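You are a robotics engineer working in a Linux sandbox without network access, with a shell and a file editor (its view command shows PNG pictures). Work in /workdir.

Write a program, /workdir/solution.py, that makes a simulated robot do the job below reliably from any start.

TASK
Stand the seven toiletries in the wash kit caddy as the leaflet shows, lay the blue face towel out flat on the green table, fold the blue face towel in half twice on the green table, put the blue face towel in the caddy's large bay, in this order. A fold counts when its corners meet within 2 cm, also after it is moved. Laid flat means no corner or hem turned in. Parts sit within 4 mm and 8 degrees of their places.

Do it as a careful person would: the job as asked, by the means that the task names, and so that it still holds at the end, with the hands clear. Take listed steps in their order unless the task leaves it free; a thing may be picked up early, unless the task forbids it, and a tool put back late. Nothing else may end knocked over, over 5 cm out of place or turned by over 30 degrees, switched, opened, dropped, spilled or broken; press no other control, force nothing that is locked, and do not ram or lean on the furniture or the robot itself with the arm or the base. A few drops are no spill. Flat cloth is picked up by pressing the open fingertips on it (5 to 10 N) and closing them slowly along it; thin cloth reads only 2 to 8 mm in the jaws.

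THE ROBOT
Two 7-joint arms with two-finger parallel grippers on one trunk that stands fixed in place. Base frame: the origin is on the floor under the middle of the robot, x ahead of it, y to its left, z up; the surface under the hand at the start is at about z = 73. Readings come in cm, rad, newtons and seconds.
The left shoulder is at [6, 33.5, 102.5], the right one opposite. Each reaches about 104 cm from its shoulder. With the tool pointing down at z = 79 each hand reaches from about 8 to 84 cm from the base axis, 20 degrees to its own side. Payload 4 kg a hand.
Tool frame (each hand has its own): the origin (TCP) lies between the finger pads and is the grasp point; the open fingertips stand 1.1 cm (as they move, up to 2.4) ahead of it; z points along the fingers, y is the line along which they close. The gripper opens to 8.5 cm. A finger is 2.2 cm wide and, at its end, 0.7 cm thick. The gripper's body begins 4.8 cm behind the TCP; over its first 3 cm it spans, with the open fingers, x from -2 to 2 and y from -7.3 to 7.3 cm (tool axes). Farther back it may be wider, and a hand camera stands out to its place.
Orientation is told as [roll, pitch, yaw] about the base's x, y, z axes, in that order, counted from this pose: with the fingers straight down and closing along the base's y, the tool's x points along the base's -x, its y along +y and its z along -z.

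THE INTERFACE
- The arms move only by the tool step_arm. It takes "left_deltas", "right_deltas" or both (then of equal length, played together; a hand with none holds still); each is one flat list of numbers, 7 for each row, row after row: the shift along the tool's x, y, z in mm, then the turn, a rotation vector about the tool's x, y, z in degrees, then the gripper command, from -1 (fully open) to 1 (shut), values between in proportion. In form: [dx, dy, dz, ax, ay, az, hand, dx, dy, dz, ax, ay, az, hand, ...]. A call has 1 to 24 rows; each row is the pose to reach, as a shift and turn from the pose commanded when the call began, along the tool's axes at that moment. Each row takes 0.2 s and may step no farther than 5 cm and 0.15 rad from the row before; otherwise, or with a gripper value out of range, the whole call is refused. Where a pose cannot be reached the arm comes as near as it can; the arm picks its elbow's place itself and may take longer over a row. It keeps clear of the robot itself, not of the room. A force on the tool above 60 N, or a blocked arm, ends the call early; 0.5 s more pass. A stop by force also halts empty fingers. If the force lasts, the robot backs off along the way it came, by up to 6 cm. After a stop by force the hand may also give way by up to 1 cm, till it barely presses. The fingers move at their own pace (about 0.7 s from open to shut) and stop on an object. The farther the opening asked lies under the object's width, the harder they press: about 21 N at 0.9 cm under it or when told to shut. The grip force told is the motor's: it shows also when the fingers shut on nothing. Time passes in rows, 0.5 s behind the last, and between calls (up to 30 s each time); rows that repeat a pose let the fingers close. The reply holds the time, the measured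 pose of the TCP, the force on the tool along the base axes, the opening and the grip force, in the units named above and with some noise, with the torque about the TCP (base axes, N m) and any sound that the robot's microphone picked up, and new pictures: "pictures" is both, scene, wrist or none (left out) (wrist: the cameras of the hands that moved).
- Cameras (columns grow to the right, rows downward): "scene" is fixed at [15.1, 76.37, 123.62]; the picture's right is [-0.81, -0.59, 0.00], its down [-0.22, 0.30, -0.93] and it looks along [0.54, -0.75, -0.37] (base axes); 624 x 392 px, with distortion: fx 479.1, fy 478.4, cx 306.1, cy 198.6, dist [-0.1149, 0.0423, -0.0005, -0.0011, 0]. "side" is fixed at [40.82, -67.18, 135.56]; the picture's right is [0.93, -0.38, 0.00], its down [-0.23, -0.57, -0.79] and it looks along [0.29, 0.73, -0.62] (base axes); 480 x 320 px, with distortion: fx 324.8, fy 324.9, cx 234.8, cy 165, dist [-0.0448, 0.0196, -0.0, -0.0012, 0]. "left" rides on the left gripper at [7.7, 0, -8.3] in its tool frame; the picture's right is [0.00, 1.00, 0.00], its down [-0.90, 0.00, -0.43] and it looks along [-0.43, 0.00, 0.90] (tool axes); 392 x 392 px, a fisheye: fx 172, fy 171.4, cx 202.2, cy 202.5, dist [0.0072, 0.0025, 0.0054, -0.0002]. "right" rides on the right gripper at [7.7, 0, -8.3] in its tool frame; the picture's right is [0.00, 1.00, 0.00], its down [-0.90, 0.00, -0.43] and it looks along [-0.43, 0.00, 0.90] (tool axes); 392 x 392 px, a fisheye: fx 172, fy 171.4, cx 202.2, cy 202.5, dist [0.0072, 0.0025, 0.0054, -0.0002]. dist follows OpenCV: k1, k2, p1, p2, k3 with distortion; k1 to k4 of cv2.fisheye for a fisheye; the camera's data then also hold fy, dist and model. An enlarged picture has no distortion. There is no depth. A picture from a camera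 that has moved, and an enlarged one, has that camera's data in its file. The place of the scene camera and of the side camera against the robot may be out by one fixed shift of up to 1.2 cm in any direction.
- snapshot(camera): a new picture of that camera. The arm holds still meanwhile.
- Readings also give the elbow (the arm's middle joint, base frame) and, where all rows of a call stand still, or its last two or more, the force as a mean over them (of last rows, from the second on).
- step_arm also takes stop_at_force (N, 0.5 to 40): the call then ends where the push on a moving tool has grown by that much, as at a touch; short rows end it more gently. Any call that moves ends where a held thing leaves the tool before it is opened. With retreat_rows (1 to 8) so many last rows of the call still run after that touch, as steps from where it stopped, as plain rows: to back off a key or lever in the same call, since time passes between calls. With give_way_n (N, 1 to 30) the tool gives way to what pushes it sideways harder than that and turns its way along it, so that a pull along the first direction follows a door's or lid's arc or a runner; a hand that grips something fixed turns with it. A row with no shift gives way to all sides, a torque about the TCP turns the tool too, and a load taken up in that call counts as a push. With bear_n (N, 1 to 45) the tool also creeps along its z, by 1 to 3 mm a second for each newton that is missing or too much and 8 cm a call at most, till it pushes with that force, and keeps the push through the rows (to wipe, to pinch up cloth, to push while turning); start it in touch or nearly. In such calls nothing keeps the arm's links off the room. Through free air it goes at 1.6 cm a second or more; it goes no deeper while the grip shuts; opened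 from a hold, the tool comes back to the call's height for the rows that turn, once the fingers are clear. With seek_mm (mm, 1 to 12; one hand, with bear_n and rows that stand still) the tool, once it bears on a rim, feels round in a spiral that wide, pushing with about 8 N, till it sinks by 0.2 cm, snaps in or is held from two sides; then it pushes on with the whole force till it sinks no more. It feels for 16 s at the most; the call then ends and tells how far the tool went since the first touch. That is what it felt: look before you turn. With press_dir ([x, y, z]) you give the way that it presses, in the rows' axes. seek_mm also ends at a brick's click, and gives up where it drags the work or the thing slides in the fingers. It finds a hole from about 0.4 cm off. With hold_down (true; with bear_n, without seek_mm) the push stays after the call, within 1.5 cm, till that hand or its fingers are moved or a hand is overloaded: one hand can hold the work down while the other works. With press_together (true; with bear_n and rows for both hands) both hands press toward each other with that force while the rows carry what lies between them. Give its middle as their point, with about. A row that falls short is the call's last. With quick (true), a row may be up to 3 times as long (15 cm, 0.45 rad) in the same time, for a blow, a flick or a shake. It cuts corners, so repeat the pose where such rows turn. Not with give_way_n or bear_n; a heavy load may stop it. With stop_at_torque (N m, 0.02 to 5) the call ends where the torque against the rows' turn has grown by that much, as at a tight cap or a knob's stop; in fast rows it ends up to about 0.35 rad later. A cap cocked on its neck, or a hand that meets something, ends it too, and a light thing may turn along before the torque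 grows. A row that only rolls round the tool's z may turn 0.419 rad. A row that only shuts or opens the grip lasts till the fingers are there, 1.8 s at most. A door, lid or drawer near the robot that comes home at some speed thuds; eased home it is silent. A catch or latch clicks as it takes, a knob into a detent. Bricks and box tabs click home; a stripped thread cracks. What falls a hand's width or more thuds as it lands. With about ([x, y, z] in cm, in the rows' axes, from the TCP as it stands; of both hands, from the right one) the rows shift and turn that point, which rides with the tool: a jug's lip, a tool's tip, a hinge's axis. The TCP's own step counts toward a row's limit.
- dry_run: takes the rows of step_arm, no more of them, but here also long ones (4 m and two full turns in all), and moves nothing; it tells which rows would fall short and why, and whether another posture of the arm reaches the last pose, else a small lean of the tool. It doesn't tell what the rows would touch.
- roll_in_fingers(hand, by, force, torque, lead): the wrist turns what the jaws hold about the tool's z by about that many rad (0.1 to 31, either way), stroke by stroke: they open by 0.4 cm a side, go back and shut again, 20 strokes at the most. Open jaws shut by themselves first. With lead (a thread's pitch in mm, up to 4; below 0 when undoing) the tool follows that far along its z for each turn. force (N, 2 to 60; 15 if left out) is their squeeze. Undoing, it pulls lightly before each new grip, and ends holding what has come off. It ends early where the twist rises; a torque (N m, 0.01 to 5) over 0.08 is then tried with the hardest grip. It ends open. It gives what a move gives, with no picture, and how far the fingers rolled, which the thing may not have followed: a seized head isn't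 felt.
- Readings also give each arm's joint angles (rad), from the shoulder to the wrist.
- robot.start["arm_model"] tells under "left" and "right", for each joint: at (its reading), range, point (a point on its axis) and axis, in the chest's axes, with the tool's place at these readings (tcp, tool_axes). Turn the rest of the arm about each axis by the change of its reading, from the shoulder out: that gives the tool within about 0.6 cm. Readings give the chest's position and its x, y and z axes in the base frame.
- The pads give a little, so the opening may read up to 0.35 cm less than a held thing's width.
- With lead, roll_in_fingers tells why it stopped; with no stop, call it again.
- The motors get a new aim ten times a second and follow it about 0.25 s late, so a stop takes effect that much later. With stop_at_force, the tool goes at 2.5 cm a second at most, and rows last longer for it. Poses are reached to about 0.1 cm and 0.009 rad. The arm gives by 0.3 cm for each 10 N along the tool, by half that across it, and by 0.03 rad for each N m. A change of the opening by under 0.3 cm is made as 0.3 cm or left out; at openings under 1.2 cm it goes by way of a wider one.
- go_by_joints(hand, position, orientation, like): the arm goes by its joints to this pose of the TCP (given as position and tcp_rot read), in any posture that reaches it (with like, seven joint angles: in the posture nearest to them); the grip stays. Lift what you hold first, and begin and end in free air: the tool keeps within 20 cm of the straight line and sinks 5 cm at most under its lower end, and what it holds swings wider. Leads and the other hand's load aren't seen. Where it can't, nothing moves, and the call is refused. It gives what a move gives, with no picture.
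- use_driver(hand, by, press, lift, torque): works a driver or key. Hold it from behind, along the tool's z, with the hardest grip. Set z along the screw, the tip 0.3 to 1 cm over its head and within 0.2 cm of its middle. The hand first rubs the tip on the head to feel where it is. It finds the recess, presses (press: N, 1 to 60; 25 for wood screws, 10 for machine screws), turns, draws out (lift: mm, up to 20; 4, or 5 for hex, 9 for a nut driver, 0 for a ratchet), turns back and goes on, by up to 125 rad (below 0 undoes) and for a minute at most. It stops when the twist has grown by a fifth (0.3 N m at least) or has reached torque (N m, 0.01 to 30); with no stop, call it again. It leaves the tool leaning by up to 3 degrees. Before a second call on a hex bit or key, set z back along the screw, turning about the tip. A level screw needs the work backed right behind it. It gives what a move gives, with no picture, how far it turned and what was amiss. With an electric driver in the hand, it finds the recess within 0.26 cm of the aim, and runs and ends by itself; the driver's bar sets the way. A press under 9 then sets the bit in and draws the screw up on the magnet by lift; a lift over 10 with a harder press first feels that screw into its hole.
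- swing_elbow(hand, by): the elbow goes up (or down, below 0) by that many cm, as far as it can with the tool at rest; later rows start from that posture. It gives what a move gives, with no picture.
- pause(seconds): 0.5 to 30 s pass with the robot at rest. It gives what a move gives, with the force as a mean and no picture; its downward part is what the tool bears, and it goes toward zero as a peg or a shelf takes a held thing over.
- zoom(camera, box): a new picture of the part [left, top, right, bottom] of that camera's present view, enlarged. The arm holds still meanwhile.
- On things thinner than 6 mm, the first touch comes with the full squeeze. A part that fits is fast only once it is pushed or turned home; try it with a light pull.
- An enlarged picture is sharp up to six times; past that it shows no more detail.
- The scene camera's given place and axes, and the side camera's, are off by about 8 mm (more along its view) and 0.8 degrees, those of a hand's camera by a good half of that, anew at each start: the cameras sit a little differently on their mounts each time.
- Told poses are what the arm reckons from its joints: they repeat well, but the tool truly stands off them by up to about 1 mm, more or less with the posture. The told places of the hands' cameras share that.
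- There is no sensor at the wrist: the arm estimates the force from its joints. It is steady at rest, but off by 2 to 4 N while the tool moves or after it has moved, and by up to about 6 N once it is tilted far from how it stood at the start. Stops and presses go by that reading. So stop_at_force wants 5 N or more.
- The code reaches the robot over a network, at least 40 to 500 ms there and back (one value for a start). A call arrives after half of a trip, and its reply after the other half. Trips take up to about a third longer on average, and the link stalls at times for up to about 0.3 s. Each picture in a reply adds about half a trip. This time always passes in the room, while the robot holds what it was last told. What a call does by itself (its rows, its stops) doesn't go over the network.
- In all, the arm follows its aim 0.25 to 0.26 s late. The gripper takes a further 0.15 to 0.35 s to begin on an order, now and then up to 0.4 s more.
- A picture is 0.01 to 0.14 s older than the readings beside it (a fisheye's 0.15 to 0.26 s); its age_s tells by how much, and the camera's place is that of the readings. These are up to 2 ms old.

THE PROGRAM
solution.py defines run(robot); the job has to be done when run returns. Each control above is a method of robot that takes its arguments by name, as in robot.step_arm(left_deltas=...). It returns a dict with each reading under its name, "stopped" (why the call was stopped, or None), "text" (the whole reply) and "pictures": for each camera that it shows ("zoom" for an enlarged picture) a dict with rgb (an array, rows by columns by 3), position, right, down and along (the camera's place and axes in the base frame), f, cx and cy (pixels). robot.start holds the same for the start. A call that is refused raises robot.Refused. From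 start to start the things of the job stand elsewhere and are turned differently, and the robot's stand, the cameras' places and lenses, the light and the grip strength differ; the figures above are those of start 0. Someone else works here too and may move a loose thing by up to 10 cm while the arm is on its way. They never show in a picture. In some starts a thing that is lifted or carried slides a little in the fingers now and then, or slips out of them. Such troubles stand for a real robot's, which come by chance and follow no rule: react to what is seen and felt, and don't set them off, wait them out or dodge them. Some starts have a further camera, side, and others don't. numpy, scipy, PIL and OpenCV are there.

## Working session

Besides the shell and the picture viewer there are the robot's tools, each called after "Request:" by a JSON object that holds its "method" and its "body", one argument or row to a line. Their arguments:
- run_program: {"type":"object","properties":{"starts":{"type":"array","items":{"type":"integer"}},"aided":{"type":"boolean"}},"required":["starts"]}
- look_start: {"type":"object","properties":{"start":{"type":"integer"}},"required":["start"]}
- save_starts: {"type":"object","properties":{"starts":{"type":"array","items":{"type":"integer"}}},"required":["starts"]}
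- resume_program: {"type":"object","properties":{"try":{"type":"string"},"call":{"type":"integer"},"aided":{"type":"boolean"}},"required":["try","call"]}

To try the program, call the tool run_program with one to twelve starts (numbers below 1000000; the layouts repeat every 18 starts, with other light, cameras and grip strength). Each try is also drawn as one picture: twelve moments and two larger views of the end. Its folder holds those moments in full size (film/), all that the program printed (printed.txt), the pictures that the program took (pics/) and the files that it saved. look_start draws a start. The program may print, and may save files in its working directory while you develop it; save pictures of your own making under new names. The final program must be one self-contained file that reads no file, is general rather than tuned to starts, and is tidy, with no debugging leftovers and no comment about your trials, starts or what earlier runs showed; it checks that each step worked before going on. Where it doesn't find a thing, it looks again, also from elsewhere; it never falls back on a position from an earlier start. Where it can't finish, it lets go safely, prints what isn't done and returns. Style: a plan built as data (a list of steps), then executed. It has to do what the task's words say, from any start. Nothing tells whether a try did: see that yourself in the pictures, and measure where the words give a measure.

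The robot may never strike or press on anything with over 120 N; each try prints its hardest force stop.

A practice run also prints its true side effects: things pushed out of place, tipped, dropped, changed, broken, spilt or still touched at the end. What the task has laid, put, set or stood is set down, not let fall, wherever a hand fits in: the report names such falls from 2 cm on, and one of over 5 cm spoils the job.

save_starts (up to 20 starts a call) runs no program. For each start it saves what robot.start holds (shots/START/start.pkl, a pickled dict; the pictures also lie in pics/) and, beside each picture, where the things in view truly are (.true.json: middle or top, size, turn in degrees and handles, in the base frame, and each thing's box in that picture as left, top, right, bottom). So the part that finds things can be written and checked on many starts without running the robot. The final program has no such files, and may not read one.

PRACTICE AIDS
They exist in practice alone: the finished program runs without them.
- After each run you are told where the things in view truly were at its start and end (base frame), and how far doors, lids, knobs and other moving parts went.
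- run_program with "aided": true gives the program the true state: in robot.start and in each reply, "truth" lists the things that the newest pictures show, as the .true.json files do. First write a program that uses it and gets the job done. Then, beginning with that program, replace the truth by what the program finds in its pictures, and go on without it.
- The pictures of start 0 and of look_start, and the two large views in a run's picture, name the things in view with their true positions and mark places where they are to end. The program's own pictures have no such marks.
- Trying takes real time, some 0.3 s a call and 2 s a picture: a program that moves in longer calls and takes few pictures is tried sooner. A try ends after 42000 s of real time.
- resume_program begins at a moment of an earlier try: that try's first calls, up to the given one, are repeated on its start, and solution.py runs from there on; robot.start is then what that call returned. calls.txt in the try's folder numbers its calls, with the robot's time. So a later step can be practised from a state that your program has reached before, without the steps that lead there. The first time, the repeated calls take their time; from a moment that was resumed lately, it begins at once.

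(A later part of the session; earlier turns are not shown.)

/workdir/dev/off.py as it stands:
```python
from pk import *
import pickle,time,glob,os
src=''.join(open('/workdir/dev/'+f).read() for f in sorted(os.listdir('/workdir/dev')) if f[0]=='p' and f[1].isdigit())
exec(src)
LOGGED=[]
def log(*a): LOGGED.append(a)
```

```bash
cd /workdir/dev && cat tf.py tc.py | cut -c1-330; python3 tf.py 015; python3 tc.py 015; python3 tf.py 014; python3 tc.py 014
```

```text
# towel states in the towel's own frame: tf.py run
import sys,glob,re,numpy as np
def nums(s): return np.array([float(x) for x in re.findall(r'-?\d+\.?\d*',s)])
def f(a): return ','.join(f'{x:4.1f}' for x in a)
for r in sorted(glob.glob('/workdir/runs/'+sys.argv[1]+'*')):
    s=int(r.split('start')[1]); R=None; out=[]
    for l in open(r+'/log.txt'):
        if l.startswith('VARIANT'): out.append(l[8:].strip().replace(' ','='))
        if not l.startswith('TOWEL'): continue
        m=re.search(r'c2 \[(.*?)\] d0 \[(.*?)\] d1 \[(.*?)\] d3 \[(.*?)\] top (\S+) open (\S+).*hands \[(.*?)\] \[(.*?)\]',l); c2,d0,d1,d3,hl,hr=[nums(m[i]) for i in (1,2,3,4,7,8)]
        if 'fold_away' in l or 'lay_out' in l:
            a=np.arctan2(d3[1],d3[0])-np.pi/2; R=np.array([[np.cos(a),np.sin(a),0],[-np.sin(a),np.cos(a),0],[0,0,1]])
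        if R is None: continue
        t='h' if 'hang' in l else ''
        if 'lay_out' in l: out=[f'a{np.degrees(a):.1f}']; base=c2; continue
        if 'fold_away' in l: out.append(f'{t}F1 a{np.degrees(a):.1f} m[{f((R@(c2-base))[:2])}] L[{f(R@(d0-d3))}] R[{f(R@d1)}]'+(f' hands[{f((R@(hl-d3))[:2])}][{f((R@hr)[:2])}]' if t else '')); base=c2
        elif 'fold_across' in l: out.append(f'{t}F2 m[{f((R@(c2-base))[:2])}] 0[{f(R@d0)}] 1[{f(R@d1)}] 3[{f(R@d3)}]'+(f' hand[{f((R@hl)[:2])}]' if t else '')); base=c2
    print('==',s,' '.join(o if o[:2] not in('hF',) else '\n  '+o for o in out))
# carry: corners relative to their mean, in the towel's frame before and the caddy's frame after: tc.py run [-h]
import sys,glob,re,numpy as np
def nums(s): return np.array([float(x) for x in re.findall(r'-?\d+\.?\d*',s)])
def f(a): return ','.join(f'{x:4.1f}' for x in a)
for r in sorted(glob.glob('/workdir/runs/'+sys.argv[1]+'*')):
    s=int(r.split('start')[1]); P0=None; var=''; g=''
    for l in open(r+'/log.txt'):
        if l.startswith('VARIANT'): var+=l[8:].strip().replace(' ','=')+' '
        if l.startswith('GRIPS'): g=l[6:].strip()
        if not l.startswith('TOWEL'): continue
        m=re.search(r'c2 \[(.*?)\] d0 \[(.*?)\] d1 \[(.*?)\] d3 \[(.*?)\] top (\S+) open (\S+).*hands \[(.*?)\] \[(.*?)\]',l); c2,d0,d1,d3,hl,hr=[nums(m[i]) for i in (1,2,3,4,7,8)]
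        if 'fold_away' in l or 'lay_out' in l:
            a=np.arctan2(d3[1],d3[0])-np.pi/2; R=np.array([[np.cos(a),np.sin(a),0],[-np.sin(a),np.cos(a),0],[0,0,1]]); continue
        P=np.array([0*d1,d1,d0,d3]); M=P.mean(0); H=np.linalg.norm(P[:,None,:2]-P[None,:,:2],axis=2).max()
        if 'fold_across' in l and 'hang' not in l: P0=(P-M)@R.T; print('==',s,'F2 ',' | '.join(f(p) for p in P0),f'max {H:.1f}'); var=''
        elif 'put_in' in l and P0 is not None:
            if 'hang' in l:
                if '-h' in sys.argv: print('       hang',' | '.join(f(p) for p in P-M),'hand',f(hr-M))
            else: print('       BAY',' | '.join(f(p) for p in P-M),f'max {H:.1f}',g,var,'\n       chg',' | '.join(f(p[:2])+'     ' for p in P-M-P0)); var=''
== 234 a-108.6
== 235 a-3.8 
  hF1 a-3.0 m[ 0.1, 0.0] L[-2.9,-0.8, 1.3] R[-2.9,-0.7, 1.2] hands[-2.8,-2.4][-2.9, 1.1] F1 a-2.6 m[ 0.3, 0.0] L[ 0.4,-0.8, 1.2] R[ 0.0,-0.6, 1.4] 
  hF2 m[-0.0, 0.4] 0[ 0.1, 2.0, 5.0] 1[ 0.1,-0.5, 1.0] 3[-1.8, 6.5, 2.6] hand[-6.1, 3.3] F2 m[-0.1,-0.0] 0[ 0.4,-1.7, 1.0] 1[ 0.2,-0.6, 0.5] 3[ 0.0,-0.6, 2.0]
== 236 a-0.6 
  hF1 a-0.4 m[-0.3,-0.1] L[-2.8,-1.3, 1.2] R[-2.6, 0.4, 2.8] hands[-2.6,-3.0][-2.4, 1.4] F1 a-0.8 m[ 0.0,-0.1] L[ 0.5,-1.2, 1.2] R[-0.4,-0.7, 0.6] 
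  hF2 m[ 0.1, 0.6] 0[-0.0, 1.8, 4.8] 1[-0.4,-0.7, 0.6] 3[-1.6, 5.7, 2.3] hand[-6.1, 3.1] F2 m[ 0.0,-0.2] 0[ 0.0,-0.8, 1.0] 1[-0.4,-0.8, 0.4] 3[-0.6,-0.4, 2.1]
== 237 a-3.0 
  hF1 a-3.2 m[ 0.3, 0.0] L[-3.7,-0.8, 2.0] R[-2.8,-0.1, 2.3] hands[-3.2,-2.2][-2.9, 1.0] F1 a-2.8 m[ 0.3, 0.0] L[ 0.0,-0.2, 1.0] R[-0.4,-0.2, 0.8] 
  hF2 m[-0.0, 0.1] 0[-0.2, 3.2, 5.7] 1[-0.4,-0.2, 0.8] 3[-1.5, 6.8, 2.6] hand[-6.4, 4.0] F2 m[ 0.0, 0.0] 0[ 0.1,-0.7, 1.6] 1[-0.4,-0.2, 0.7] 3[ 0.2, 0.7, 2.3]
== 238 a-5.8 
  hF1 a-3.8 m[ 0.4,-0.3] L[-2.5,-0.8, 1.7] R[-3.1,-0.7, 1.4] hands[-2.1,-2.2][-2.9, 0.9] F1 a-2.8 m[ 0.6, 0.0] L[ 1.1,-0.7, 0.9] R[-0.2,-0.8, 1.4] 
  hF2 m[-0.0, 0.3] 0[-0.3, 1.6, 4.7] 1[-0.1,-0.8, 1.2] 3[-3.5, 5.4, 3.8] hand[-6.3, 3.2] F2 m[-0.1,-0.5] 0[-0.1,-0.7, 1.7] 1[ 0.0,-0.8, 0.7] 3[-0.8, 0.5, 2.7]
== 239 a-0.6 
  hF1 a0.6 m[ 0.2, 0.1] L[-2.4,-0.7, 0.2] R[-2.8, 0.5, 3.3] hands[-2.2,-2.4][-2.8, 1.4] F1 a0.4 m[ 0.3,-0.0] L[ 0.8,-0.9, 0.8] R[-0.1,-0.4, 0.5] 
  hF2 m[ 0.0, 0.2] 0[ 0.2, 1.3, 3.9] 1[-0.1,-0.4, 0.5] 3[-2.5, 4.8, 4.7] hand[-5.8, 3.3] F2 m[-0.0,-0.1] 0[ 0.3,-0.0, 1.5] 1[-0.2,-0.5, 0.5] 3[-0.4, 0.3, 2.1]
== 240 a-225.5
== 241 a-3.1 
  hF1 a-3.4 m[-0.3,-0.3] L[-2.3,-0.9, 1.2] R[-2.6,-0.8, 3.1] hands[-2.3,-2.2][-2.6, 0.8] F1 a-3.6 m[ 0.0,-0.3] L[ 1.1,-1.0, 1.2] R[ 0.1,-0.8, 0.6] 
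  hF2 m[ 0.1, 0.6] 0[ 0.0, 1.3, 4.6] 1[ 0.1,-0.9, 0.7] 3[-1.7, 5.2, 2.2] hand[-6.0, 3.1] F2 m[ 0.0,-0.1] 0[-0.0,-0.9, 1.3] 1[ 0.1,-0.8, 0.5] 3[-0.8,-0.3, 2.3]
== 242 a-2.2 
  hF1 a-2.2 m[ 0.1,-0.1] L[-2.7,-0.7, 0.2] R[-2.8,-0.6, 1.4] hands[-2.5,-2.4][-2.7, 1.1] F1 a-2.4 m[ 0.4, 0.1] L[ 0.5,-0.8, 1.0] R[ 0.1,-0.7, 1.3] 
  hF2 m[-0.1,-0.2] 0[ 0.0, 2.3, 5.3] 1[ 0.1,-0.6, 1.0] 3[-2.9, 5.6, 4.8] hand[-5.9, 3.4] F2 m[ 0.0,-0.1] 0[ 0.2,-1.0, 1.3] 1[ 0.2,-0.6, 0.6] 3[-0.0, 0.5, 2.0]
== 243 a-2.6 
  hF1 a-2.6 m[ 0.3, 0.1] L[-3.2,-0.7, 1.0] R[-2.9,-0.7, 1.1] hands[-2.9,-2.3][-2.8, 0.8] F1 a-2.6 m[ 0.3,-0.1] L[-0.1,-0.7, 1.2] R[ 0.0,-0.6, 1.4] 
  hF2 m[-0.1, 0.1] 0[-0.1, 2.1, 5.1] 1[ 0.1,-0.7, 1.1] 3[-1.4, 6.2, 2.7] hand[-5.9, 2.9] F2 m[ 0.0,-0.1] 0[ 0.1,-0.9, 1.2] 1[ 0.2,-0.7, 0.6] 3[ 0.3, 0.1, 2.2]
== 244 a89.3
== 245 a10.8
== 235 F2  -0.2, 0.7,-0.9 |  0.1, 0.1,-0.4 |  0.2,-1.0, 0.1 | -0.1, 0.1, 1.1 max 1.7
== 236 F2   0.2, 0.5,-0.9 | -0.1,-0.3,-0.5 |  0.3,-0.3, 0.1 | -0.4, 0.1, 1.2 max 0.9
== 237 F2   0.0, 0.1,-1.1 | -0.4,-0.2,-0.4 |  0.2,-0.6, 0.5 |  0.2, 0.8, 1.1 max 1.4
== 238 F2   0.2, 0.3,-1.3 |  0.3,-0.5,-0.6 |  0.1,-0.4, 0.4 | -0.6, 0.7, 1.4 max 1.5
== 239 F2   0.1, 0.0,-1.0 | -0.1,-0.4,-0.5 |  0.4, 0.0, 0.5 | -0.3, 0.4, 1.1 max 0.8
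== 240 F2   0.1, 0.5,-1.0 |  0.3,-0.1,-0.5 | -0.0,-0.8, 0.1 | -0.4, 0.3, 1.3 max 1.3
== 241 F2   0.2, 0.5,-1.0 |  0.2,-0.3,-0.5 |  0.2,-0.4, 0.3 | -0.6, 0.2, 1.3 max 1.0
== 242 F2  -0.1, 0.3,-1.0 |  0.1,-0.3,-0.4 |  0.1,-0.7, 0.3 | -0.1, 0.8, 1.0 max 1.5
== 243 F2  -0.2, 0.4,-1.0 |  0.1,-0.3,-0.4 | -0.0,-0.5, 0.2 |  0.1, 0.5, 1.2 max 1.0
== 244 F2  -0.1, 0.5,-0.9 | -0.1,-0.2,-0.3 |  0.1,-0.7, 0.4 |  0.0, 0.4, 0.9 max 1.1
== 216 a-2.2
== 217 a-2.8 side1=0.6 side1=0.6 
  hF1 a-1.0 m[ 0.3, 0.2] L[-2.8,-0.9, 1.1] R[-3.2,-0.6, 1.1] hands[-2.7,-2.7][-3.0, 1.1] F1 a-0.6 m[ 0.3, 0.0] L[ 0.6,-0.9, 1.3] R[-0.1,-0.7, 1.2] fix1=0 
  hF2 m[-0.1, 0.4] 0[-0.0, 2.2, 4.9] 1[-0.1,-0.6, 1.1] 3[-1.7, 6.4, 2.5] hand[-6.1, 3.6] F2 m[ 0.0, 0.0] 0[ 0.0,-0.4, 1.3] 1[ 0.0,-0.6, 0.7] 3[-0.6, 0.1, 2.2] w3=6.0 sweep3=0 depth=0.12 inset=2.5
== 218 a-2.4 side1=0.6 side1=0.6 
  hF1 a-1.6 m[ 0.4, 0.0] L[-3.3,-0.9, 1.0] R[-3.2,-0.6, 1.1] hands[-3.1,-2.6][-3.1, 1.2] F1 a-1.4 m[ 0.4, 0.0] L[ 0.0,-0.8, 1.3] R[-0.2,-0.5, 1.3] fix1=1 depth=0.25 F1 a-1.0 m[ 0.1,-0.4] L[ 0.1,-0.8, 1.2] R[-0.2,-0.5, 1.4] 
  hF2 m[-0.0, 0.4] 0[-0.0, 2.5, 5.0] 1[-0.1,-0.5, 1.2] 3[-1.7, 7.3, 2.6] hand[-6.2, 3.8] F2 m[ 0.1,-0.3] 0[ 0.1,-0.5, 1.2] 1[-0.1,-0.5, 0.6] 3[ 0.1, 0.8, 2.2] w3=6.0 sweep3=2.5 depth=0.25 inset=2.5
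== 219 a-3.5 side1=0.6 side1=0.6 
  hF1 a-2.2 m[ 0.0,-0.2] L[-2.2,-1.1, 1.3] R[-2.8,-0.1, 2.5] hands[-2.1,-2.5][-2.8, 1.0] F1 a-2.6 m[ 0.2,-0.1] L[ 1.2,-1.1, 1.2] R[-0.9,-1.2, 0.4] fix1=1 depth=0.0 F1 a0.8 m[ 0.8, 0.3] L[ 1.0,-1.1, 1.3] R[-1.0,-1.3, 0.4] 
  hF2 m[ 0.1, 0.2] 0[ 0.1, 2.3, 5.2] 1[-1.0,-1.3, 0.4] 3[-2.7, 6.2, 3.1] hand[-6.2, 3.8] F2 m[-0.1,-0.4] 0[ 0.3,-0.5, 1.2] 1[-1.0,-1.3, 0.4] 3[-0.8, 0.0, 2.3] w3=6.0 w3=6.0 w3=6.0 w3=6.0
== 220 a-2.9 side1=0.6 side1=0.6 
  hF1 a-0.6 m[ 0.7, 0.0] L[-2.4,-0.5, 0.8] R[-3.3,-0.8, 1.3] hands[-2.2,-2.3][-3.0, 0.9] F1 a-0.6 m[ 0.2, 0.0] L[ 0.9,-0.8, 1.1] R[-0.3,-0.8, 1.2] fix1=0 
  hF2 m[ 0.0, 0.0] 0[-0.1, 2.8, 5.2] 1[-0.3,-0.8, 1.0] 3[-3.1, 5.9, 4.3] hand[-6.1, 3.9] F2 m[-0.1,-0.4] 0[ 0.1,-0.1, 1.5] 1[-0.2,-0.8, 0.7] 3[-0.8, 0.6, 2.2] w3=6.0 sweep3=2.5 depth=0.12 inset=6.0
== 221 a-1.4 side1=0.6 side1=0.6 
  hF1 a-0.4 m[ 0.1, 0.2] L[-2.7,-1.2, 0.9] R[-2.8, 0.1, 2.9] hands[-2.6,-3.0][-2.8, 1.2] F1 a-0.2 m[ 0.2,-0.2] L[ 0.7,-1.5, 0.7] R[-0.8,-1.0, 0.4] fix1=0 
  hF2 m[ 0.1, 0.5] 0[-0.2, 2.3, 4.9] 1[-0.9,-1.0, 0.5] 3[-4.2, 6.6, 3.5] hand[-6.3, 3.6] F2 m[-0.1,-0.4] 0[ 0.1,-0.2, 1.3] 1[-1.0,-0.9, 0.4] 3[-0.6,-0.0, 1.9] w3=6.0 sweep3=0 depth=0.25 inset=6.0
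== 222 a-6.5 side1=0.6 side1=0.6 
  hF1 a-7.5 m[ 0.0,-0.1] L[-3.9,-0.1, 1.7] R[-3.1, 0.5, 3.1] hands[-3.4,-1.7][-3.1, 1.2] F1 a-7.5 m[ 0.0, 0.0] L[-0.2,-0.0, 0.9] R[ 0.0, 0.0, 0.8] fix1=1 depth=0.0 F1 a-7.8 m[-0.1,-1.0] L[-0.1,-0.1, 0.9] R[-0.1,-0.1, 0.7] 
  hF2 m[-0.0, 0.3] 0[ 0.7, 5.7, 5.1] 1[-0.1,-0.1, 0.8] 3[-0.4, 7.2, 4.9] hand[-6.5, 4.3] F2 m[ 0.1,-0.1] 0[ 1.3, 0.4, 1.0] 1[-0.1,-0.0, 0.6] 3[ 1.7, 1.9, 1.9] w3=6.0 sweep3=2.5 depth=0.0 inset=2.5
== 223 a4.0 side1=0.6 side1=0.6 
  hF1 a3.0 m[-0.3,-0.3] L[-3.2,-1.1, 1.3] R[-2.6, 0.0, 2.8] hands[-3.1,-2.3][-2.6, 1.1] F1 a2.6 m[ 0.0, 0.0] L[ 0.1,-1.0, 1.3] R[-0.4,-1.0, 0.5] fix1=1 depth=0.12 F1 a3.6 m[ 0.3,-0.0] L[ 0.2,-1.0, 1.2] R[-0.5,-1.0, 0.4] 
  hF2 m[ 0.0, 0.4] 0[ 0.2, 2.4, 4.9] 1[-0.5,-1.0, 0.5] 3[-2.3, 7.3, 2.3] hand[-6.0, 3.6] F2 m[ 0.1,-0.1] 0[ 0.4,-0.1, 1.3] 1[-0.6,-1.0, 0.4] 3[ 0.1, 0.4, 2.3] w3=6.0 sweep3=0 depth=0.12 inset=2.5
== 224 a5.0 side1=0.6 side1=0.6 
  hF1 a2.9 m[-0.3,-0.3] L[-3.0,-0.1, 0.3] R[-2.9,-1.1, 1.5] hands[-2.9,-2.0][-2.8, 0.7] F1 a3.1 m[ 0.6, 0.1] L[ 0.3,-0.3, 1.0] R[ 0.4,-1.0, 1.0] fix1=0 
  hF2 m[-0.1,-0.2] 0[ 0.3, 2.6, 5.2] 1[ 0.4,-1.0, 0.9] 3[-2.9, 7.5, 3.0] hand[-5.8, 3.6] F2 m[ 0.0, 0.0] 0[ 0.5,-0.6, 1.4] 1[ 0.4,-1.0, 0.6] 3[ 0.4, 0.4, 2.0] w3=6.0 sweep3=2.5 depth=0.25 inset=2.5
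== 225 a-2.4 side1=0.6 side1=0.6 
  hF1 a-2.2 m[ 0.2,-0.1] L[-3.1,-0.8, 0.5] R[-3.0,-0.9, 1.1] hands[-2.9,-2.5][-2.8, 0.7] F1 a-2.2 m[ 0.2, 0.1] L[ 0.3,-0.8, 0.7] R[-0.1,-0.9, 1.2] fix1=0 
  hF2 m[-0.1, 0.3] 0[-0.7, 2.3, 5.1] 1[ 0.0,-0.8, 1.1] 3[-2.5, 5.3, 4.0] hand[-6.1, 3.5] F2 m[ 0.1,-0.1] 0[-0.6,-0.9, 1.5] 1[ 0.0,-0.8, 0.8] 3[-0.8, 0.6, 2.3] w3=6.0 sweep3=0 depth=0.0 inset=6.0
== 226 a-2.4 side1=0.6 side1=0.6 
  hF1 a-1.2 m[ 0.3, 0.2] L[-2.9,-1.4, 2.0] R[-3.0,-0.7, 1.4] hands[-2.7,-2.6][-2.9, 1.0] F1 a-1.6 m[ 0.3, 0.0] L[ 0.4,-0.6, 0.9] R[-0.1,-0.6, 1.5] fix1=1 depth=0.12 F1 a-1.0 m[-0.1,-0.4] L[ 0.5,-0.6, 0.9] R[ 0.0,-0.5, 1.3] 
  hF2 m[-0.0, 0.6] 0[ 0.2, 3.0, 5.2] 1[ 0.1,-0.6, 1.1] 3[-1.8, 7.1, 2.7] hand[-6.0, 3.8] F2 m[ 0.1,-0.2] 0[ 0.2,-0.5, 1.6] 1[ 0.1,-0.6, 0.6] 3[-0.0, 0.7, 2.0] w3=6.0 sweep3=2.5 depth=0.12 inset=6.0
== 227 a-0.6 side1=0.6 side1=0.6 
  hF1 a-1.6 m[-0.3,-0.1] L[-3.1,-0.9, 0.4] R[-2.6,-0.7, 2.8] hands[-2.8,-2.6][-2.7, 1.2] F1 a-2.0 m[ 0.1,-0.1] L[-0.1,-0.9, 1.2] R[ 0.0,-0.5, 0.7] fix1=1 depth=0.25 F1 a-2.4 m[-0.2,-0.4] L[ 0.0,-0.8, 1.0] R[ 0.0,-0.5, 0.6] 
  hF2 m[ 0.1, 0.5] 0[-0.6, 2.8, 4.9] 1[ 0.0,-0.5, 0.7] 3[-2.8, 6.3, 4.0] hand[-6.2, 3.9] F2 m[ 0.0,-0.2] 0[-0.1,-0.0, 1.2] 1[ 0.0,-0.5, 0.5] 3[-0.6, 1.0, 2.5] w3=6.0 sweep3=0 depth=0.25 inset=6.0
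== 217 F2   0.1, 0.2,-1.1 |  0.2,-0.4,-0.4 |  0.2,-0.2, 0.2 | -0.5, 0.3, 1.2 max 0.9
== 218 F2  -0.0, 0.0,-1.0 | -0.1,-0.5,-0.4 |  0.1,-0.4, 0.2 |  0.1, 0.9, 1.2 max 1.3
== 219 F2   0.4, 0.4,-1.0 | -0.6,-0.8,-0.6 |  0.7,-0.1, 0.2 | -0.4, 0.5, 1.3 max 1.6
== 220 F2   0.2, 0.1,-1.1 |  0.0,-0.7,-0.4 |  0.3,-0.0, 0.4 | -0.6, 0.7, 1.1 max 1.5
== 221 F2   0.4, 0.3,-0.9 | -0.6,-0.6,-0.5 |  0.5, 0.1, 0.4 | -0.2, 0.3, 1.0 max 1.3
== 222 F2  -0.7,-0.6,-0.9 | -0.8,-0.6,-0.3 |  0.6,-0.2, 0.1 |  0.9, 1.4, 1.0 max 2.6
== 223 F2   0.0, 0.2,-1.0 | -0.6,-0.8,-0.6 |  0.4, 0.0, 0.3 |  0.1, 0.6, 1.3 max 1.5
== 224 F2  -0.3, 0.3,-1.0 |  0.1,-0.7,-0.4 |  0.1,-0.3, 0.4 |  0.1, 0.7, 1.0 max 1.4
== 225 F2   0.3, 0.3,-1.1 |  0.4,-0.5,-0.3 | -0.2,-0.6, 0.4 | -0.5, 0.9, 1.1 max 1.6
== 226 F2  -0.1, 0.1,-1.1 |  0.0,-0.5,-0.5 |  0.1,-0.4, 0.6 | -0.1, 0.8, 0.9 max 1.3
== 227 F2   0.2,-0.1,-1.1 |  0.2,-0.6,-0.6 |  0.1,-0.1, 0.1 | -0.5, 0.9, 1.4 max 1.6
```

```bash
cd /workdir/dev && sed -i "s/elif 'put_in' in l and P0 is not None:/elif ('put_in' in l or 'lies_in' in l) and P0 is not None:/" tc.py && python3 tc.py 015 -h | grep -B5 -A1 BAY | grep -v '^--' ; python3 tc.py 014 | grep -B1 -A1 BAY | grep -v '^--'; grep -h BAYPOS ../runs/015*/log.txt ../runs/014*/log.txt; for r in 014 015; do for d in ../runs/${r}_start*; do grep -A3 -E "^TOWEL  fold_across" $d/log.txt | grep rectangle | head -1; done; done
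```

```text
== 235 F2  -0.2, 0.7,-0.9 |  0.1, 0.1,-0.4 |  0.2,-1.0, 0.1 | -0.1, 0.1, 1.1 max 1.7
       hang  0.1,-0.1,-1.6 |  0.0,-0.3,-0.7 |  0.1,-0.9,-0.5 | -0.2, 1.2, 2.9 hand -4.1, 0.7, 0.8
       hang  0.1, 0.1,-1.8 |  0.1,-0.1,-0.8 |  0.2,-0.8,-0.6 | -0.3, 0.8, 3.1 hand -4.0, 0.2, 0.7
       hang -0.1,-1.1,-3.5 |  0.1,-0.2,-0.1 |  0.0,-0.4, 1.5 | -0.1, 1.6, 2.0 hand -4.1, 2.0, 1.5
       BAY -0.1, 0.3,-0.8 |  0.0,-0.3,-0.4 |  0.1,-0.8, 0.1 |  0.0, 0.8, 1.2 max 1.5 [1.48]  
       chg  0.1,-0.4      | -0.1,-0.5      | -0.1, 0.2      |  0.1, 0.6     
== 236 F2   0.2, 0.5,-0.9 | -0.1,-0.3,-0.5 |  0.3,-0.3, 0.1 | -0.4, 0.1, 1.2 max 0.9
       hang  0.3,-0.8,-2.0 | -0.2,-0.6,-1.0 |  0.2,-0.6, 0.1 | -0.2, 1.9, 2.8 hand -3.8, 0.7, 0.5
       hang  0.1,-0.5,-2.2 | -0.2,-0.4,-1.0 |  0.2,-0.5, 0.2 | -0.2, 1.3, 2.9 hand -3.8, 0.6, 0.5
       hang  0.1,-0.8,-3.4 | -0.4,-0.6,-0.0 |  0.3, 0.0, 1.1 |  0.0, 1.4, 2.3 hand -4.3, 2.0, 1.5
       BAY  0.3, 0.6,-0.8 | -0.3,-0.4,-0.8 |  0.2,-0.2, 0.0 | -0.1, 0.2, 1.5 max 1.2 [1.33]  
       chg  0.0, 0.0      | -0.2,-0.1      | -0.1, 0.0      |  0.2, 0.1     
== 237 F2   0.0, 0.1,-1.1 | -0.4,-0.2,-0.4 |  0.2,-0.6, 0.5 |  0.2, 0.8, 1.1 max 1.4
       hang  0.2,-0.5,-1.8 | -0.2,-0.4,-0.9 |  0.2,-1.1,-0.4 | -0.0, 2.0, 3.2 hand -3.8, 0.6, 0.7
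       hang  0.2,-0.2,-1.9 | -0.2,-0.2,-1.1 |  0.1,-1.0,-0.7 | -0.0, 1.5, 3.6 hand -3.6, 0.7, 0.7
       hang -0.4,-1.4,-3.4 | -0.3,-0.1,-0.1 |  0.1,-0.5, 1.3 |  0.6, 2.0, 2.2 hand -3.8, 2.6, 1.4
       BAY -0.2, 0.1,-0.8 | -0.8,-0.6,-0.6 |  0.2,-0.6, 0.1 |  0.7, 1.0, 1.4 max 2.1 [1.47]  
       chg -0.2, 0.1      | -0.4,-0.4      |  0.1, 0.1      |  0.5, 0.3     
== 238 F2   0.2, 0.3,-1.3 |  0.3,-0.5,-0.6 |  0.1,-0.4, 0.4 | -0.6, 0.7, 1.4 max 1.5
       hang  0.3,-0.4,-1.9 |  0.0,-0.5,-0.7 |  0.0,-0.6, 0.1 | -0.3, 1.6, 2.5 hand -3.1, 1.4, 0.3
       hang  0.1,-0.2,-2.0 |  0.1,-0.4,-0.8 |  0.1,-0.6, 0.0 | -0.3, 1.1, 2.7 hand -3.1, 1.4, 0.5
       hang -0.3,-1.2,-3.1 |  0.0,-0.7, 0.2 |  0.4, 0.3, 1.2 | -0.1, 1.5, 1.8 hand -3.6, 2.8, 2.0
       BAY -0.0,-0.0,-1.0 | -0.1,-0.7,-0.6 |  0.2,-0.2, 0.2 | -0.1, 0.9, 1.3 max 1.6 [1.23]  
       chg -0.2,-0.3      | -0.4,-0.2      |  0.1, 0.2      |  0.5, 0.2     
== 242 F2  -0.1, 0.3,-1.0 |  0.1,-0.3,-0.4 |  0.1,-0.7, 0.3 | -0.1, 0.8, 1.0 max 1.5
== 243 F2  -0.2, 0.4,-1.0 |  0.1,-0.3,-0.4 | -0.0,-0.5, 0.2 |  0.1, 0.5, 1.2 max 1.0
       hang  0.1,-0.5,-1.9 | -0.2,-0.8,-0.6 | -0.2,-0.9,-0.1 |  0.2, 2.1, 2.6 hand -3.6, 1.0, 0.5
       hang  0.0,-0.0,-2.1 | -0.1,-0.7,-0.9 | -0.1,-0.8,-0.1 |  0.1, 1.6, 3.0 hand -3.7, 0.7, 0.6
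       hang -0.5,-2.2,-3.8 |  0.1,-0.0, 0.5 |  0.2, 0.4, 1.2 |  0.3, 1.9, 2.0 hand -4.0, 1.8, 1.2
       BAY -0.3,-0.2,-1.0 | -0.2,-0.8,-0.5 |  0.2,-0.1, 0.2 |  0.5, 1.0, 1.3 max 1.9 [1.2]  
       chg -0.2,-0.5      | -0.3,-0.5      |  0.2, 0.5      |  0.3, 0.5     
== 217 F2   0.1, 0.2,-1.1 |  0.2,-0.4,-0.4 |  0.2,-0.2, 0.2 | -0.5, 0.3, 1.2 max 0.9
       BAY  0.1,-0.0,-0.9 | -0.1,-0.7,-0.5 |  0.1, 0.0, 0.3 | -0.1, 0.7, 1.1 max 1.4 [1.2] w3=6.0 sweep3=0  
       chg  0.0,-0.2      | -0.3,-0.3      | -0.0, 0.2      |  0.3, 0.4     
== 218 F2  -0.0, 0.0,-1.0 | -0.1,-0.5,-0.4 |  0.1,-0.4, 0.2 |  0.1, 0.9, 1.2 max 1.3
       BAY  0.1, 0.2,-0.9 | -0.2,-0.6,-0.5 | -0.1,-0.4, 0.1 |  0.2, 0.9, 1.3 max 1.6 [1.33] w3=6.0 sweep3=2.5  
       chg  0.1, 0.1      | -0.1,-0.2      | -0.1, 0.0      |  0.2, 0.0     
== 220 F2   0.2, 0.1,-1.1 |  0.0,-0.7,-0.4 |  0.3,-0.0, 0.4 | -0.6, 0.7, 1.1 max 1.5
       BAY  0.4,-0.0,-0.8 | -0.4,-0.9,-0.6 |  0.3, 0.1, 0.3 | -0.4, 0.9, 1.1 max 1.9 [1.28] w3=6.0 sweep3=2.5  
       chg  0.2,-0.1      | -0.4,-0.2      | -0.0, 0.1      |  0.2, 0.3     
== 221 F2   0.4, 0.3,-0.9 | -0.6,-0.6,-0.5 |  0.5, 0.1, 0.4 | -0.2, 0.3, 1.0 max 1.3
       BAY  0.3, 0.2,-0.8 | -0.8,-0.7,-0.6 |  0.4, 0.1, 0.4 |  0.0, 0.5, 1.0 max 1.5 [1.15] w3=6.0 sweep3=0  
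       chg -0.0,-0.1      | -0.2,-0.1      | -0.0,-0.0      |  0.3, 0.2     
== 222 F2  -0.7,-0.6,-0.9 | -0.8,-0.6,-0.3 |  0.6,-0.2, 0.1 |  0.9, 1.4, 1.0 max 2.6
       BAY -1.4,-0.6,-1.4 | -1.0,-0.6, 0.5 |  0.8,-0.1, 0.0 |  1.7, 1.4, 0.8 max 3.7 [1.28] w3=6.0 sweep3=2.5  
       chg -0.7,-0.0      | -0.2,-0.0      |  0.3, 0.1      |  0.7, 0.0     
== 223 F2   0.0, 0.2,-1.0 | -0.6,-0.8,-0.6 |  0.4, 0.0, 0.3 |  0.1, 0.6, 1.3 max 1.5
       BAY -0.0, 0.1,-0.9 | -0.9,-1.0,-0.6 |  0.4, 0.1, 0.2 |  0.5, 0.8, 1.2 max 2.3 [1.31] w3=6.0 sweep3=0  
       chg -0.0,-0.1      | -0.3,-0.2      | -0.0, 0.1      |  0.4, 0.2     
== 224 F2  -0.3, 0.3,-1.0 |  0.1,-0.7,-0.4 |  0.1,-0.3, 0.4 |  0.1, 0.7, 1.0 max 1.4
       BAY -0.5, 0.2,-0.8 | -0.2,-0.7,-0.5 |  0.0,-0.4, 0.3 |  0.7, 0.9, 1.0 max 1.8 [1.28] w3=6.0 sweep3=2.5  
       chg -0.1,-0.1      | -0.4, 0.0      | -0.1,-0.1      |  0.6, 0.2     
== 225 F2   0.3, 0.3,-1.1 |  0.4,-0.5,-0.3 | -0.2,-0.6, 0.4 | -0.5, 0.9, 1.1 max 1.6
       BAY  0.4, 0.3,-0.9 |  0.3,-0.6,-0.6 | -0.4,-0.5, 0.1 | -0.2, 0.8, 1.3 max 1.5 [1.28] w3=6.0 sweep3=0  
       chg  0.0, 0.0      | -0.1,-0.1      | -0.2, 0.1      |  0.3,-0.1     
== 226 F2  -0.1, 0.1,-1.1 |  0.0,-0.5,-0.5 |  0.1,-0.4, 0.6 | -0.1, 0.8, 0.9 max 1.3
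       BAY  0.0, 0.2,-0.8 | -0.3,-0.6,-0.5 |  0.1,-0.4, 0.2 |  0.1, 0.9, 1.1 max 1.6 [1.28] w3=6.0 sweep3=2.5  
       chg  0.1, 0.1      | -0.3,-0.1      | -0.0,-0.0      |  0.2, 0.1     
== 227 F2   0.2,-0.1,-1.1 |  0.2,-0.6,-0.6 |  0.1,-0.1, 0.1 | -0.5, 0.9, 1.4 max 1.6
       BAY  0.2, 0.0,-0.9 | -0.2,-0.9,-0.6 |  0.1,-0.1, 0.2 | -0.2, 0.9, 1.3 max 1.8 [1.2] w3=6.0 sweep3=0  
       chg  0.1, 0.1      | -0.5,-0.3      |  0.1, 0.0      |  0.3, 0.1     
BAYPOS [ 6.49 -7.99  6.41 -7.59  6.33 -6.88  6.44 -6.49]
BAYPOS [ 6.6  -7.15  6.09 -7.35  6.71 -6.36  6.3  -6.75]
BAYPOS [ 6.5  -7.95  5.5  -8.02  6.05 -7.28  6.78 -6.33]
BAYPOS [ 6.18 -7.58  5.91 -8.09  5.97 -7.39  5.82 -6.5 ]
BAYPOS [ 6.29 -7.7   5.85 -8.37  5.78 -7.77  6.64 -6.61]
BAYPOS [ 6.86 -7.04  6.53 -7.73  6.86 -7.04  6.58 -6.33]
BAYPOS [ 6.22 -7.66  6.02 -7.86  6.32 -7.06  6.52 -6.36]
BAYPOS [ 6.3  -7.08  5.66 -8.12  6.41 -7.18  5.55 -6.23]
BAYPOS [ 6.51 -6.89  5.22 -7.7   6.41 -6.79  6.11 -6.49]
BAYPOS [ 6.85 -7.62  4.95 -8.12  4.55 -8.12  7.65 -6.12]
BAYPOS [ 6.5  -7.06  5.21 -8.16  6.1  -7.06  6.6  -6.36]
BAYPOS [ 6.25 -7.58  5.97 -7.89  5.72 -7.    6.78 -6.25]
BAYPOS [ 5.88 -7.26  6.57 -7.4   6.72 -6.5   6.14 -5.97]
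BAYPOS [ 6.45 -7.48  6.05 -7.69  6.34 -6.89  6.43 -6.18]
BAYPOS [ 6.63 -7.25  6.25 -8.06  6.73 -7.15  6.31 -6.26]
rectangle [-0.76  0.12 -0.61  0.3  -0.35 -0.16] 1.013
rectangle [-1.19  0.69 -0.5   0.47 -0.43  0.14] 1.021
rectangle [-0.98  0.99 -1.3   0.03 -0.32 -0.36] 1.032
rectangle [-0.73  0.06 -0.69  0.31 -0.07 -0.5 ] 1.028
rectangle [-0.95  0.7  -1.32  0.27 -0.29 -0.4 ] 1.022
rectangle [-1.41  0.64 -0.16 -0.14 -0.5  -0.1 ] 1.026
rectangle [-1.01 -0.14  0.1   0.25 -0.35 -0.1 ] 1.021
rectangle [-0.99  0.54 -0.24  0.08 -0.21 -0.13] 1.018
rectangle [-0.68  0.37 -0.15  0.15 -0.27  0.09] 1.029
rectangle [-0.72  0.51 -0.1   0.   -0.35  0.17] 1.024
rectangle [-0.87  0.41 -0.25  0.22 -0.3   0.02] 1.003
rectangle [-1.23  0.73 -0.2   0.28 -0.17 -0.07] 1.018
rectangle [-1.14  0.64 -0.75  0.39 -0.12 -0.33] 1.019
rectangle [-1.56  0.7  -0.56  0.37 -0.31 -0.24] 1.001
rectangle [-1.07  0.38 -0.11  0.14 -0.19 -0.18] 1.025
rectangle [-1.08  0.16 -0.79  0.55 -0.43 -0.2 ] 1.0
rectangle [-1.86  0.73 -0.31  0.44 -0.32 -0.22] 1.01
rectangle [-0.91  0.19 -0.42  0.07 -0.28 -0.31] 1.005
rectangle [-1.09  0.6  -0.23  0.21 -0.22 -0.06] 1.017
rectangle [-1.51  0.76 -0.83  0.6  -0.43 -0.08] 1.009
rectangle [-1.94  0.58 -0.64  0.64 -0.44 -0.28] 1.001
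```

```bash
cd /workdir && cat dev/tv.py | cut -c1-250; for s in 245; do echo == $s; grep -E "(PRINT|TOWEL|ENDS|span|GRIPS|work place|rectangle|STOP|pairs)" runs/015_start$s/log.txt | awk '/work place/{f=1} f' | cut -c1-260 | head -16; done; python3 dev/ts.py 015 | grep -E "==|ends" | cut -c1-170 | head -50
```

```text
from off import *
import sys
# tv.py run start-list : top-down warps of all towel pictures
ims=[]
for r in sys.argv[1].split(','):
    for d in load(r):
        if 'watch_from' in d['by'] and d['cam']=='right' or 'put_in_bay' in d['by'] and 'still' not in d['by'] and 'peek' not in d['by'] and d['cam']=='right' and d['kind']=='zoom':
            v=View(d['pic'],d['err'][d['cam']]); t=d['truth'].get('blue face towel')
            if t is None or t['lies_open']>float(sys.argv[4] if len(sys.argv)>4 else 9): continue
            c=np.array(t['own_corners']); m=np.array(t['centre'][:2] if 'centre' in t else c[:,:2].mean(0)); R=21 if t['lies_open']>.35 else 13
            ch=Chart(m-R,m+R,R/200); im=ch.paint(v,73.4)[0].astype(np.uint8).copy()
            for i,p in enumerate(c):
                q=((p[:2]-ch.low)/ch.cell)[::-1].astype(int); cv2.circle(im,tuple(map(int,q)),4,[(255,0,0),(255,255,0),(0,0,0),(255,0,255)][i],2)
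            ims.append(label(im[::-1,::-1],f"{r[-3:]} #{d['n']}"))
tile(ims,int(sys.argv[2]),int(sys.argv[3]))
== 245
work place [55.    0.48]
TOWEL  find_towel c2 [ 70.8 -11.8  73.3] d0 [-8.1 14.3  0. ] d1 [-17.1   8.3   1.8] d3 [ 2. 24.  0.] top 78.4 open 0.41 quad [  3.5  21.7 -12.2  19.7 -16.7   7.2   0.    0. ] hands [-10.14  29.17  22.29] [-10.13  -4.77  22.2 ] |
pairs [(np.float64(6.74), array([ 72.79,  12.09,  70.79, -11.78])), (np.float64(5.6), array([72.79, 12.09, 53.39, -4.51])), (np.float64(5.1), array([72.79, 12.09, 53.98, -3.23]))]
ENDS {'left': (3, 0.11), 'right': (2, 0.02)}
GRIPS [0.68, 0.59]
#834 1131s step lay_out<attempt<execute L[ 40.3   10.38 106.47][  1   9 180] F[-1 -5  0] w0.52 g23 q[ 0.4  0.2 -0.3  1.6  0.1  1.2 -0.7] R[ 40.28  -9.5  106.55][  -1    9 -179] F[1 6 1] w0.65 g6 q[ 1.   0.2  0.4  1.6  0.   1.2 -0.6] STOP stopped in row 6 (left
span 19.27 stopped in row 6 (left hand): the force on the tool changed by as much as was asked; the commanded pose now lies on the row's line, as far along as the tool got
TOWEL  lay_out c2 [71.  -7.2 73.3] d0 [-28.4  24.7   0.4] d1 [-28.1  -3.9   0.1] d3 [-4.7 24.6  0. ] top 76.2 open 0.92 quad [  0.    0.   -4.7  24.6 -28.4  24.7 -28.1  -3.9] hands [-21.6   24.66  22.38] [-21.68  -9.14  22.29] |
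rectangle [ 0.64  0.21 -5.33 -1.83 -1.31 -2.32] 0.936
PRINT lay the towel out flat: the check failed
pairs [(np.float64(7.38), array([ 42.23,  18.22,  42.73, -11.09])), (np.float64(6.19), array([66.17, 17.34, 71.15, -7.39])), (np.float64(5.36), array([69.14, 15.23, 71.15, -7.39]))]
ENDS {'left': (0, 0.81), 'right': (1, 0.17)}
#854 1160s step press_on<pinch<lay_out<attempt<execute L[42.46 15.97 79.25][   3    0 -115] F[-1  0  4] w4.25 g0 q[ 0.4  0.6  0.   2.  -0.   0.5 -1.6] R[43.78 -9.26 78.25][-3  0 91] F[-1  1  0] w4.25 g0 q[ 1.   0.7  0.6  1.9 -0.6  0.6 -1.6] STOP stopped in row
PRINT lay the towel out flat: something is in the way of the fingers
work place [58.    1.98]
TOWEL  find_towel c2 [71.  -7.2 73.3] d0 [-28.2  24.6   0.4] d1 [-28.1  -3.9   0.1] d3 [-4.7 24.6  0. ] top 76.2 open 0.92 quad [  0.    0.   -4.7  24.6 -28.2  24.6 -28.1  -3.9] hands [-21.45  27.75  22.31] [-21.49  -6.2   22.21] |
== 234 L0 
  ends32 e0.1 g0.67/0.41 open0.86 top76.3 c2[71.4,-4.5] c3[1.1,28.3,0.5] c1[-23.3,3.0] r-4.7..0.6 
  ends01 e1.4 
  ends32 e0.2 g0.72/0.43 open0.89 top75.9 c2[70.9,-7.3] c3[3.5,27.5,0.8] c1[-23.6,3.4] open0.89 top75.9 c2[70.9,-7.3] c3[3.5,27.5,0.8] c1[-23.6,3.4] r-3.4..0.7 
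  ends32 e1.2 g0.72/1.03 open0.46 top76.8 c2[50.7,35.2] c3[21.2,-6.9,0.6] c1[1.9,-21.4] open0.46 top76.8 c2[50.7,35.2] c3[21.2,-6.9,0.6] c1[1.9,-21.4] r-15.2..-4.2 
  ends21 e10.2 g0.29/0.77 open0.63 top76.5 c2[47.5,26.3] c3[24.5,-13.0,-0.4] c1[4.3,-25.4] r-26.8..3.5 
  ends21 e9.6 g0.41/0.72 open0.64 top76.4 c2[47.3,26.8] c3[25.2,-12.3,-0.8] c1[4.4,-26.3] r-26.1..3.6 
  ends21 e9.1 g0.55/0.55 open0.7 top76.0 c2[46.6,26.7] c3[25.9,-11.0,-0.9] c1[5.5,-26.3] r-8.7..0.5 
  ends21 e9.3 g0.31/0.84 open0.73 top76.2 c2[44.8,26.3] c3[27.0,-9.1,-0.7] c1[6.5,-26.4] r-7.5..0.0 
== 235 L1 
  ends32 e0.1 g0.8/0.44 span 20.63 open0.99 top74.4 c2[64.9,-5.1] c3[-1.8,26.9,0.0] c1[-28.1,-2.7] r-1.5..-0.0 
  ends01 e0.2 g0.64/0.6 open1.0 top73.8 c2[61.6,-10.8] c3[1.9,28.6,0.0] c1[-28.4,1.4] r-0.3..0.3 r-0.3..0.3 g0.48/0.48 F1 L[0.4,-0.8,1.2] R[0.0,-0.6,1.4] c3[1.3,28.5]
== 236 L2 
  ends32 e0.3 g1.08/0.68 open0.98 top74.8 c2[61.3,-4.6] c3[1.1,28.5,0.0] c1[-28.3,1.7] r-1.3..0.3 
  ends01 e0.3 g0.61/0.58 open1.0 top73.8 c2[60.8,-4.9] c3[0.3,28.6,0.0] c1[-28.6,0.1] r-0.9..0.7 r-0.9..0.7 g0.61/0.43 F1 L[0.5,-1.2,1.2] R[-0.4,-0.7,0.6] c3[0.4,28.7]
== 237 L3 
  ends32 e0.1 g1.04/0.48 open1.0 top73.8 c2[69.7,-13.6] c3[1.5,28.5,0.0] c1[-27.8,1.6] r-0.3..0.0 r-0.3..0.0 g0.77/0.56 F1 L[0.0,-0.2,1.0] R[-0.4,-0.2,0.8] c3[1.4,28.2]
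== 238 L4 
  ends32 e0.2 g0.75/0.6 open0.98 top75.1 c2[72.9,-9.5] c3[-0.8,28.1,0.7] c1[-26.7,-0.8] r-1.3..0.1 
  ends01 e0.3 
  ends32 e0.3 g0.69/0.45 open1.0 top74.0 c2[71.9,-13.0] c3[2.8,27.7,0.0] c1[-28.0,3.2] r-0.6..0.5 r-0.6..0.5 g0.72/0.45 F1 L[1.1,-0.8,0.9] R[-0.2,-0.8,1.4] c3[1.4,28.3]
== 239 L5 
  ends32 e0.2 g0.67/0.39 open0.98 top75.3 c2[68.4,-13.7] c3[3.0,27.5,0.8] c1[-27.3,4.4] r-1.4..-0.0 
  ends01 e0.2 g0.39/0.36 open1.0 top74.1 c2[67.7,-12.2] c3[0.3,28.2,0.8] c1[-28.4,0.5] r-0.9..0.2 r-0.9..0.2 g0.48/0.53 F1 L[0.8,-0.9,0.8] R[-0.1,-0.4,0.5] c3[-0.2,28.1]
== 240 L6 
  ends32 e0.1 g0.77/0.64 open1.0 top73.9 c2[72.0,-18.6] c3[2.5,27.6,0.6] c1[-28.1,2.2] r-0.9..0.4 
  ends01 e0.3 g0.58/0.29 open0.98 top73.9 c2[70.9,-17.3] c3[0.6,28.5,0.6] c1[-28.4,0.2] r-0.7..0.7 r-0.7..0.7 g0.58/0.29 F1 L[0.3,-1.0,1.0] R[0.0,-0.6,0.7] c3[0.4,28.4]
  ends20 e13.2 g0.9/0.8 
  ends20 e13.4 g0.38/0.61 
  ends23 e0.3 g1.12/0.45 open0.31 top78.7 c2[44.2,7.6] c3[5.3,-19.5,0.5] c1[-0.6,-4.9] open0.31 top78.7 c2[44.2,7.6] c3[5.3,-19.5,0.5] c1[-0.6,-4.9] r-17.9..-11.2 
  ends20 e4.1 g0.96/0.8 span 19.77 open0.36 top77.5 c2[65.6,12.5] c3[4.4,-22.9,1.2] c1[-7.5,-4.2] r-20.3..-8.3 
  ends20 e3.9 g0.77/0.77 open0.36 top76.0 c2[40.6,5.5] c3[7.6,-23.3,0.6] c1[-4.0,-1.3] open0.36 top76.0 c2[40.6,5.5] c3[7.6,-23.3,0.6] c1[-4.0,-1.3] r-22.0..-1.6 
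  ends10 e0.2 g0.67/0.7 open0.46 top77.4 c2[59.9,-1.5] c3[-14.1,-17.4,0.3] c1[-15.5,12.0] r-18.4..0.3 
  ends13 e0.2 g0.61/0.61 open0.48 top77.8 c2[62.8,-2.0] c3[-17.0,-16.7,0.5] c1[-17.5,13.5] r-17.6..1.2 
== 241 L7 
  ends32 e0.1 g0.52/0.44 open1.0 top74.0 c2[65.9,4.4] c3[1.5,28.0,0.0] c1[-28.2,1.3] r-0.4..0.2 r-0.4..0.2 g0.4/0.32 F1 L[1.0,-1.1,1.2] R[0.0,-0.8,0.6] c3[1.8,28.4]
== 242 L8 
  ends32 e0.2 g0.68/0.6 open0.99 top74.1 c2[72.7,-5.1] c3[-2.1,27.5,0.8] c1[-28.1,-3.2] r-1.0..0.1 
  ends01 e0.2 g0.6/0.6 open0.99 top74.1 c2[67.8,-11.8] c3[1.1,28.3,0.8] c1[-28.4,0.8] r-0.4..0.6 r-0.4..0.6 g0.4/0.44 F1 L[0.5,-0.8,1.0] R[0.1,-0.7,1.3] c3[1.2,28.2]
== 243 L9 
  ends32 e0.2 g0.85/0.45 open0.98 top74.1 c2[75.3,10.4] c3[-3.4,26.6,0.0] c1[-27.8,-5.8] open0.98 top74.1 c2[75.3,10.4] c3[-3.4,26.6,0.0] c1[-27.8,-5.8] r-1.9..0.3 
  ends01 e0.2 g0.65/0.6 open1.0 top73.8 c2[68.2,-0.6] c3[1.3,28.4,0.0] c1[-28.4,0.5] r-0.2..0.6 r-0.2..0.6 g0.4/0.55 F1 L[-0.1,-0.7,1.2] R[0.0,-0.6,1.4] c3[1.3,28.3]
== 244 L10 
  ends32 e0.1 g0.55/0.59 span 19.6  open0.99 top73.9 c2[66.1,3.8] c3[-1.4,28.0,0.0] c1[-28.4,-1.5] r-0.8..0.2 
  ends01 e0.3 g0.78/0.48 open1.0 top73.7 c2[62.3,-1.9] c3[1.3,28.4,0.1] c1[-28.5,0.8] r-0.4..0.7 r-0.4..0.7 g0.55/0.44 F1 L[0.1,-0.5,1.0] R[-0.1,-0.7,1.4] c3[-0.2,28.2]
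  ends31 e13.3 g1.04/0.81 
  ends23 e10.4 g0.59/0.67 
  ends10 e8.4 
  ends13 e6.5 g0.63/0.7 span 18.38 open0.8 top76.1 c2[71.0,8.7] c3[-21.1,-4.3,0.0] c1[-12.6,19.7] open0.8 top76.1 c2[71.0,8.7] c3[-21.1,-4.3,0.0] c1[-12.6,19.7] r-8.5..-1
  ends12 e3.8 g0.48/0.67 span 19.22 open0.85 top75.9 c2[63.2,-2.0] c3[-23.6,1.3,-0.5] c1[0.5,25.1] r-3.7..0.4 
```

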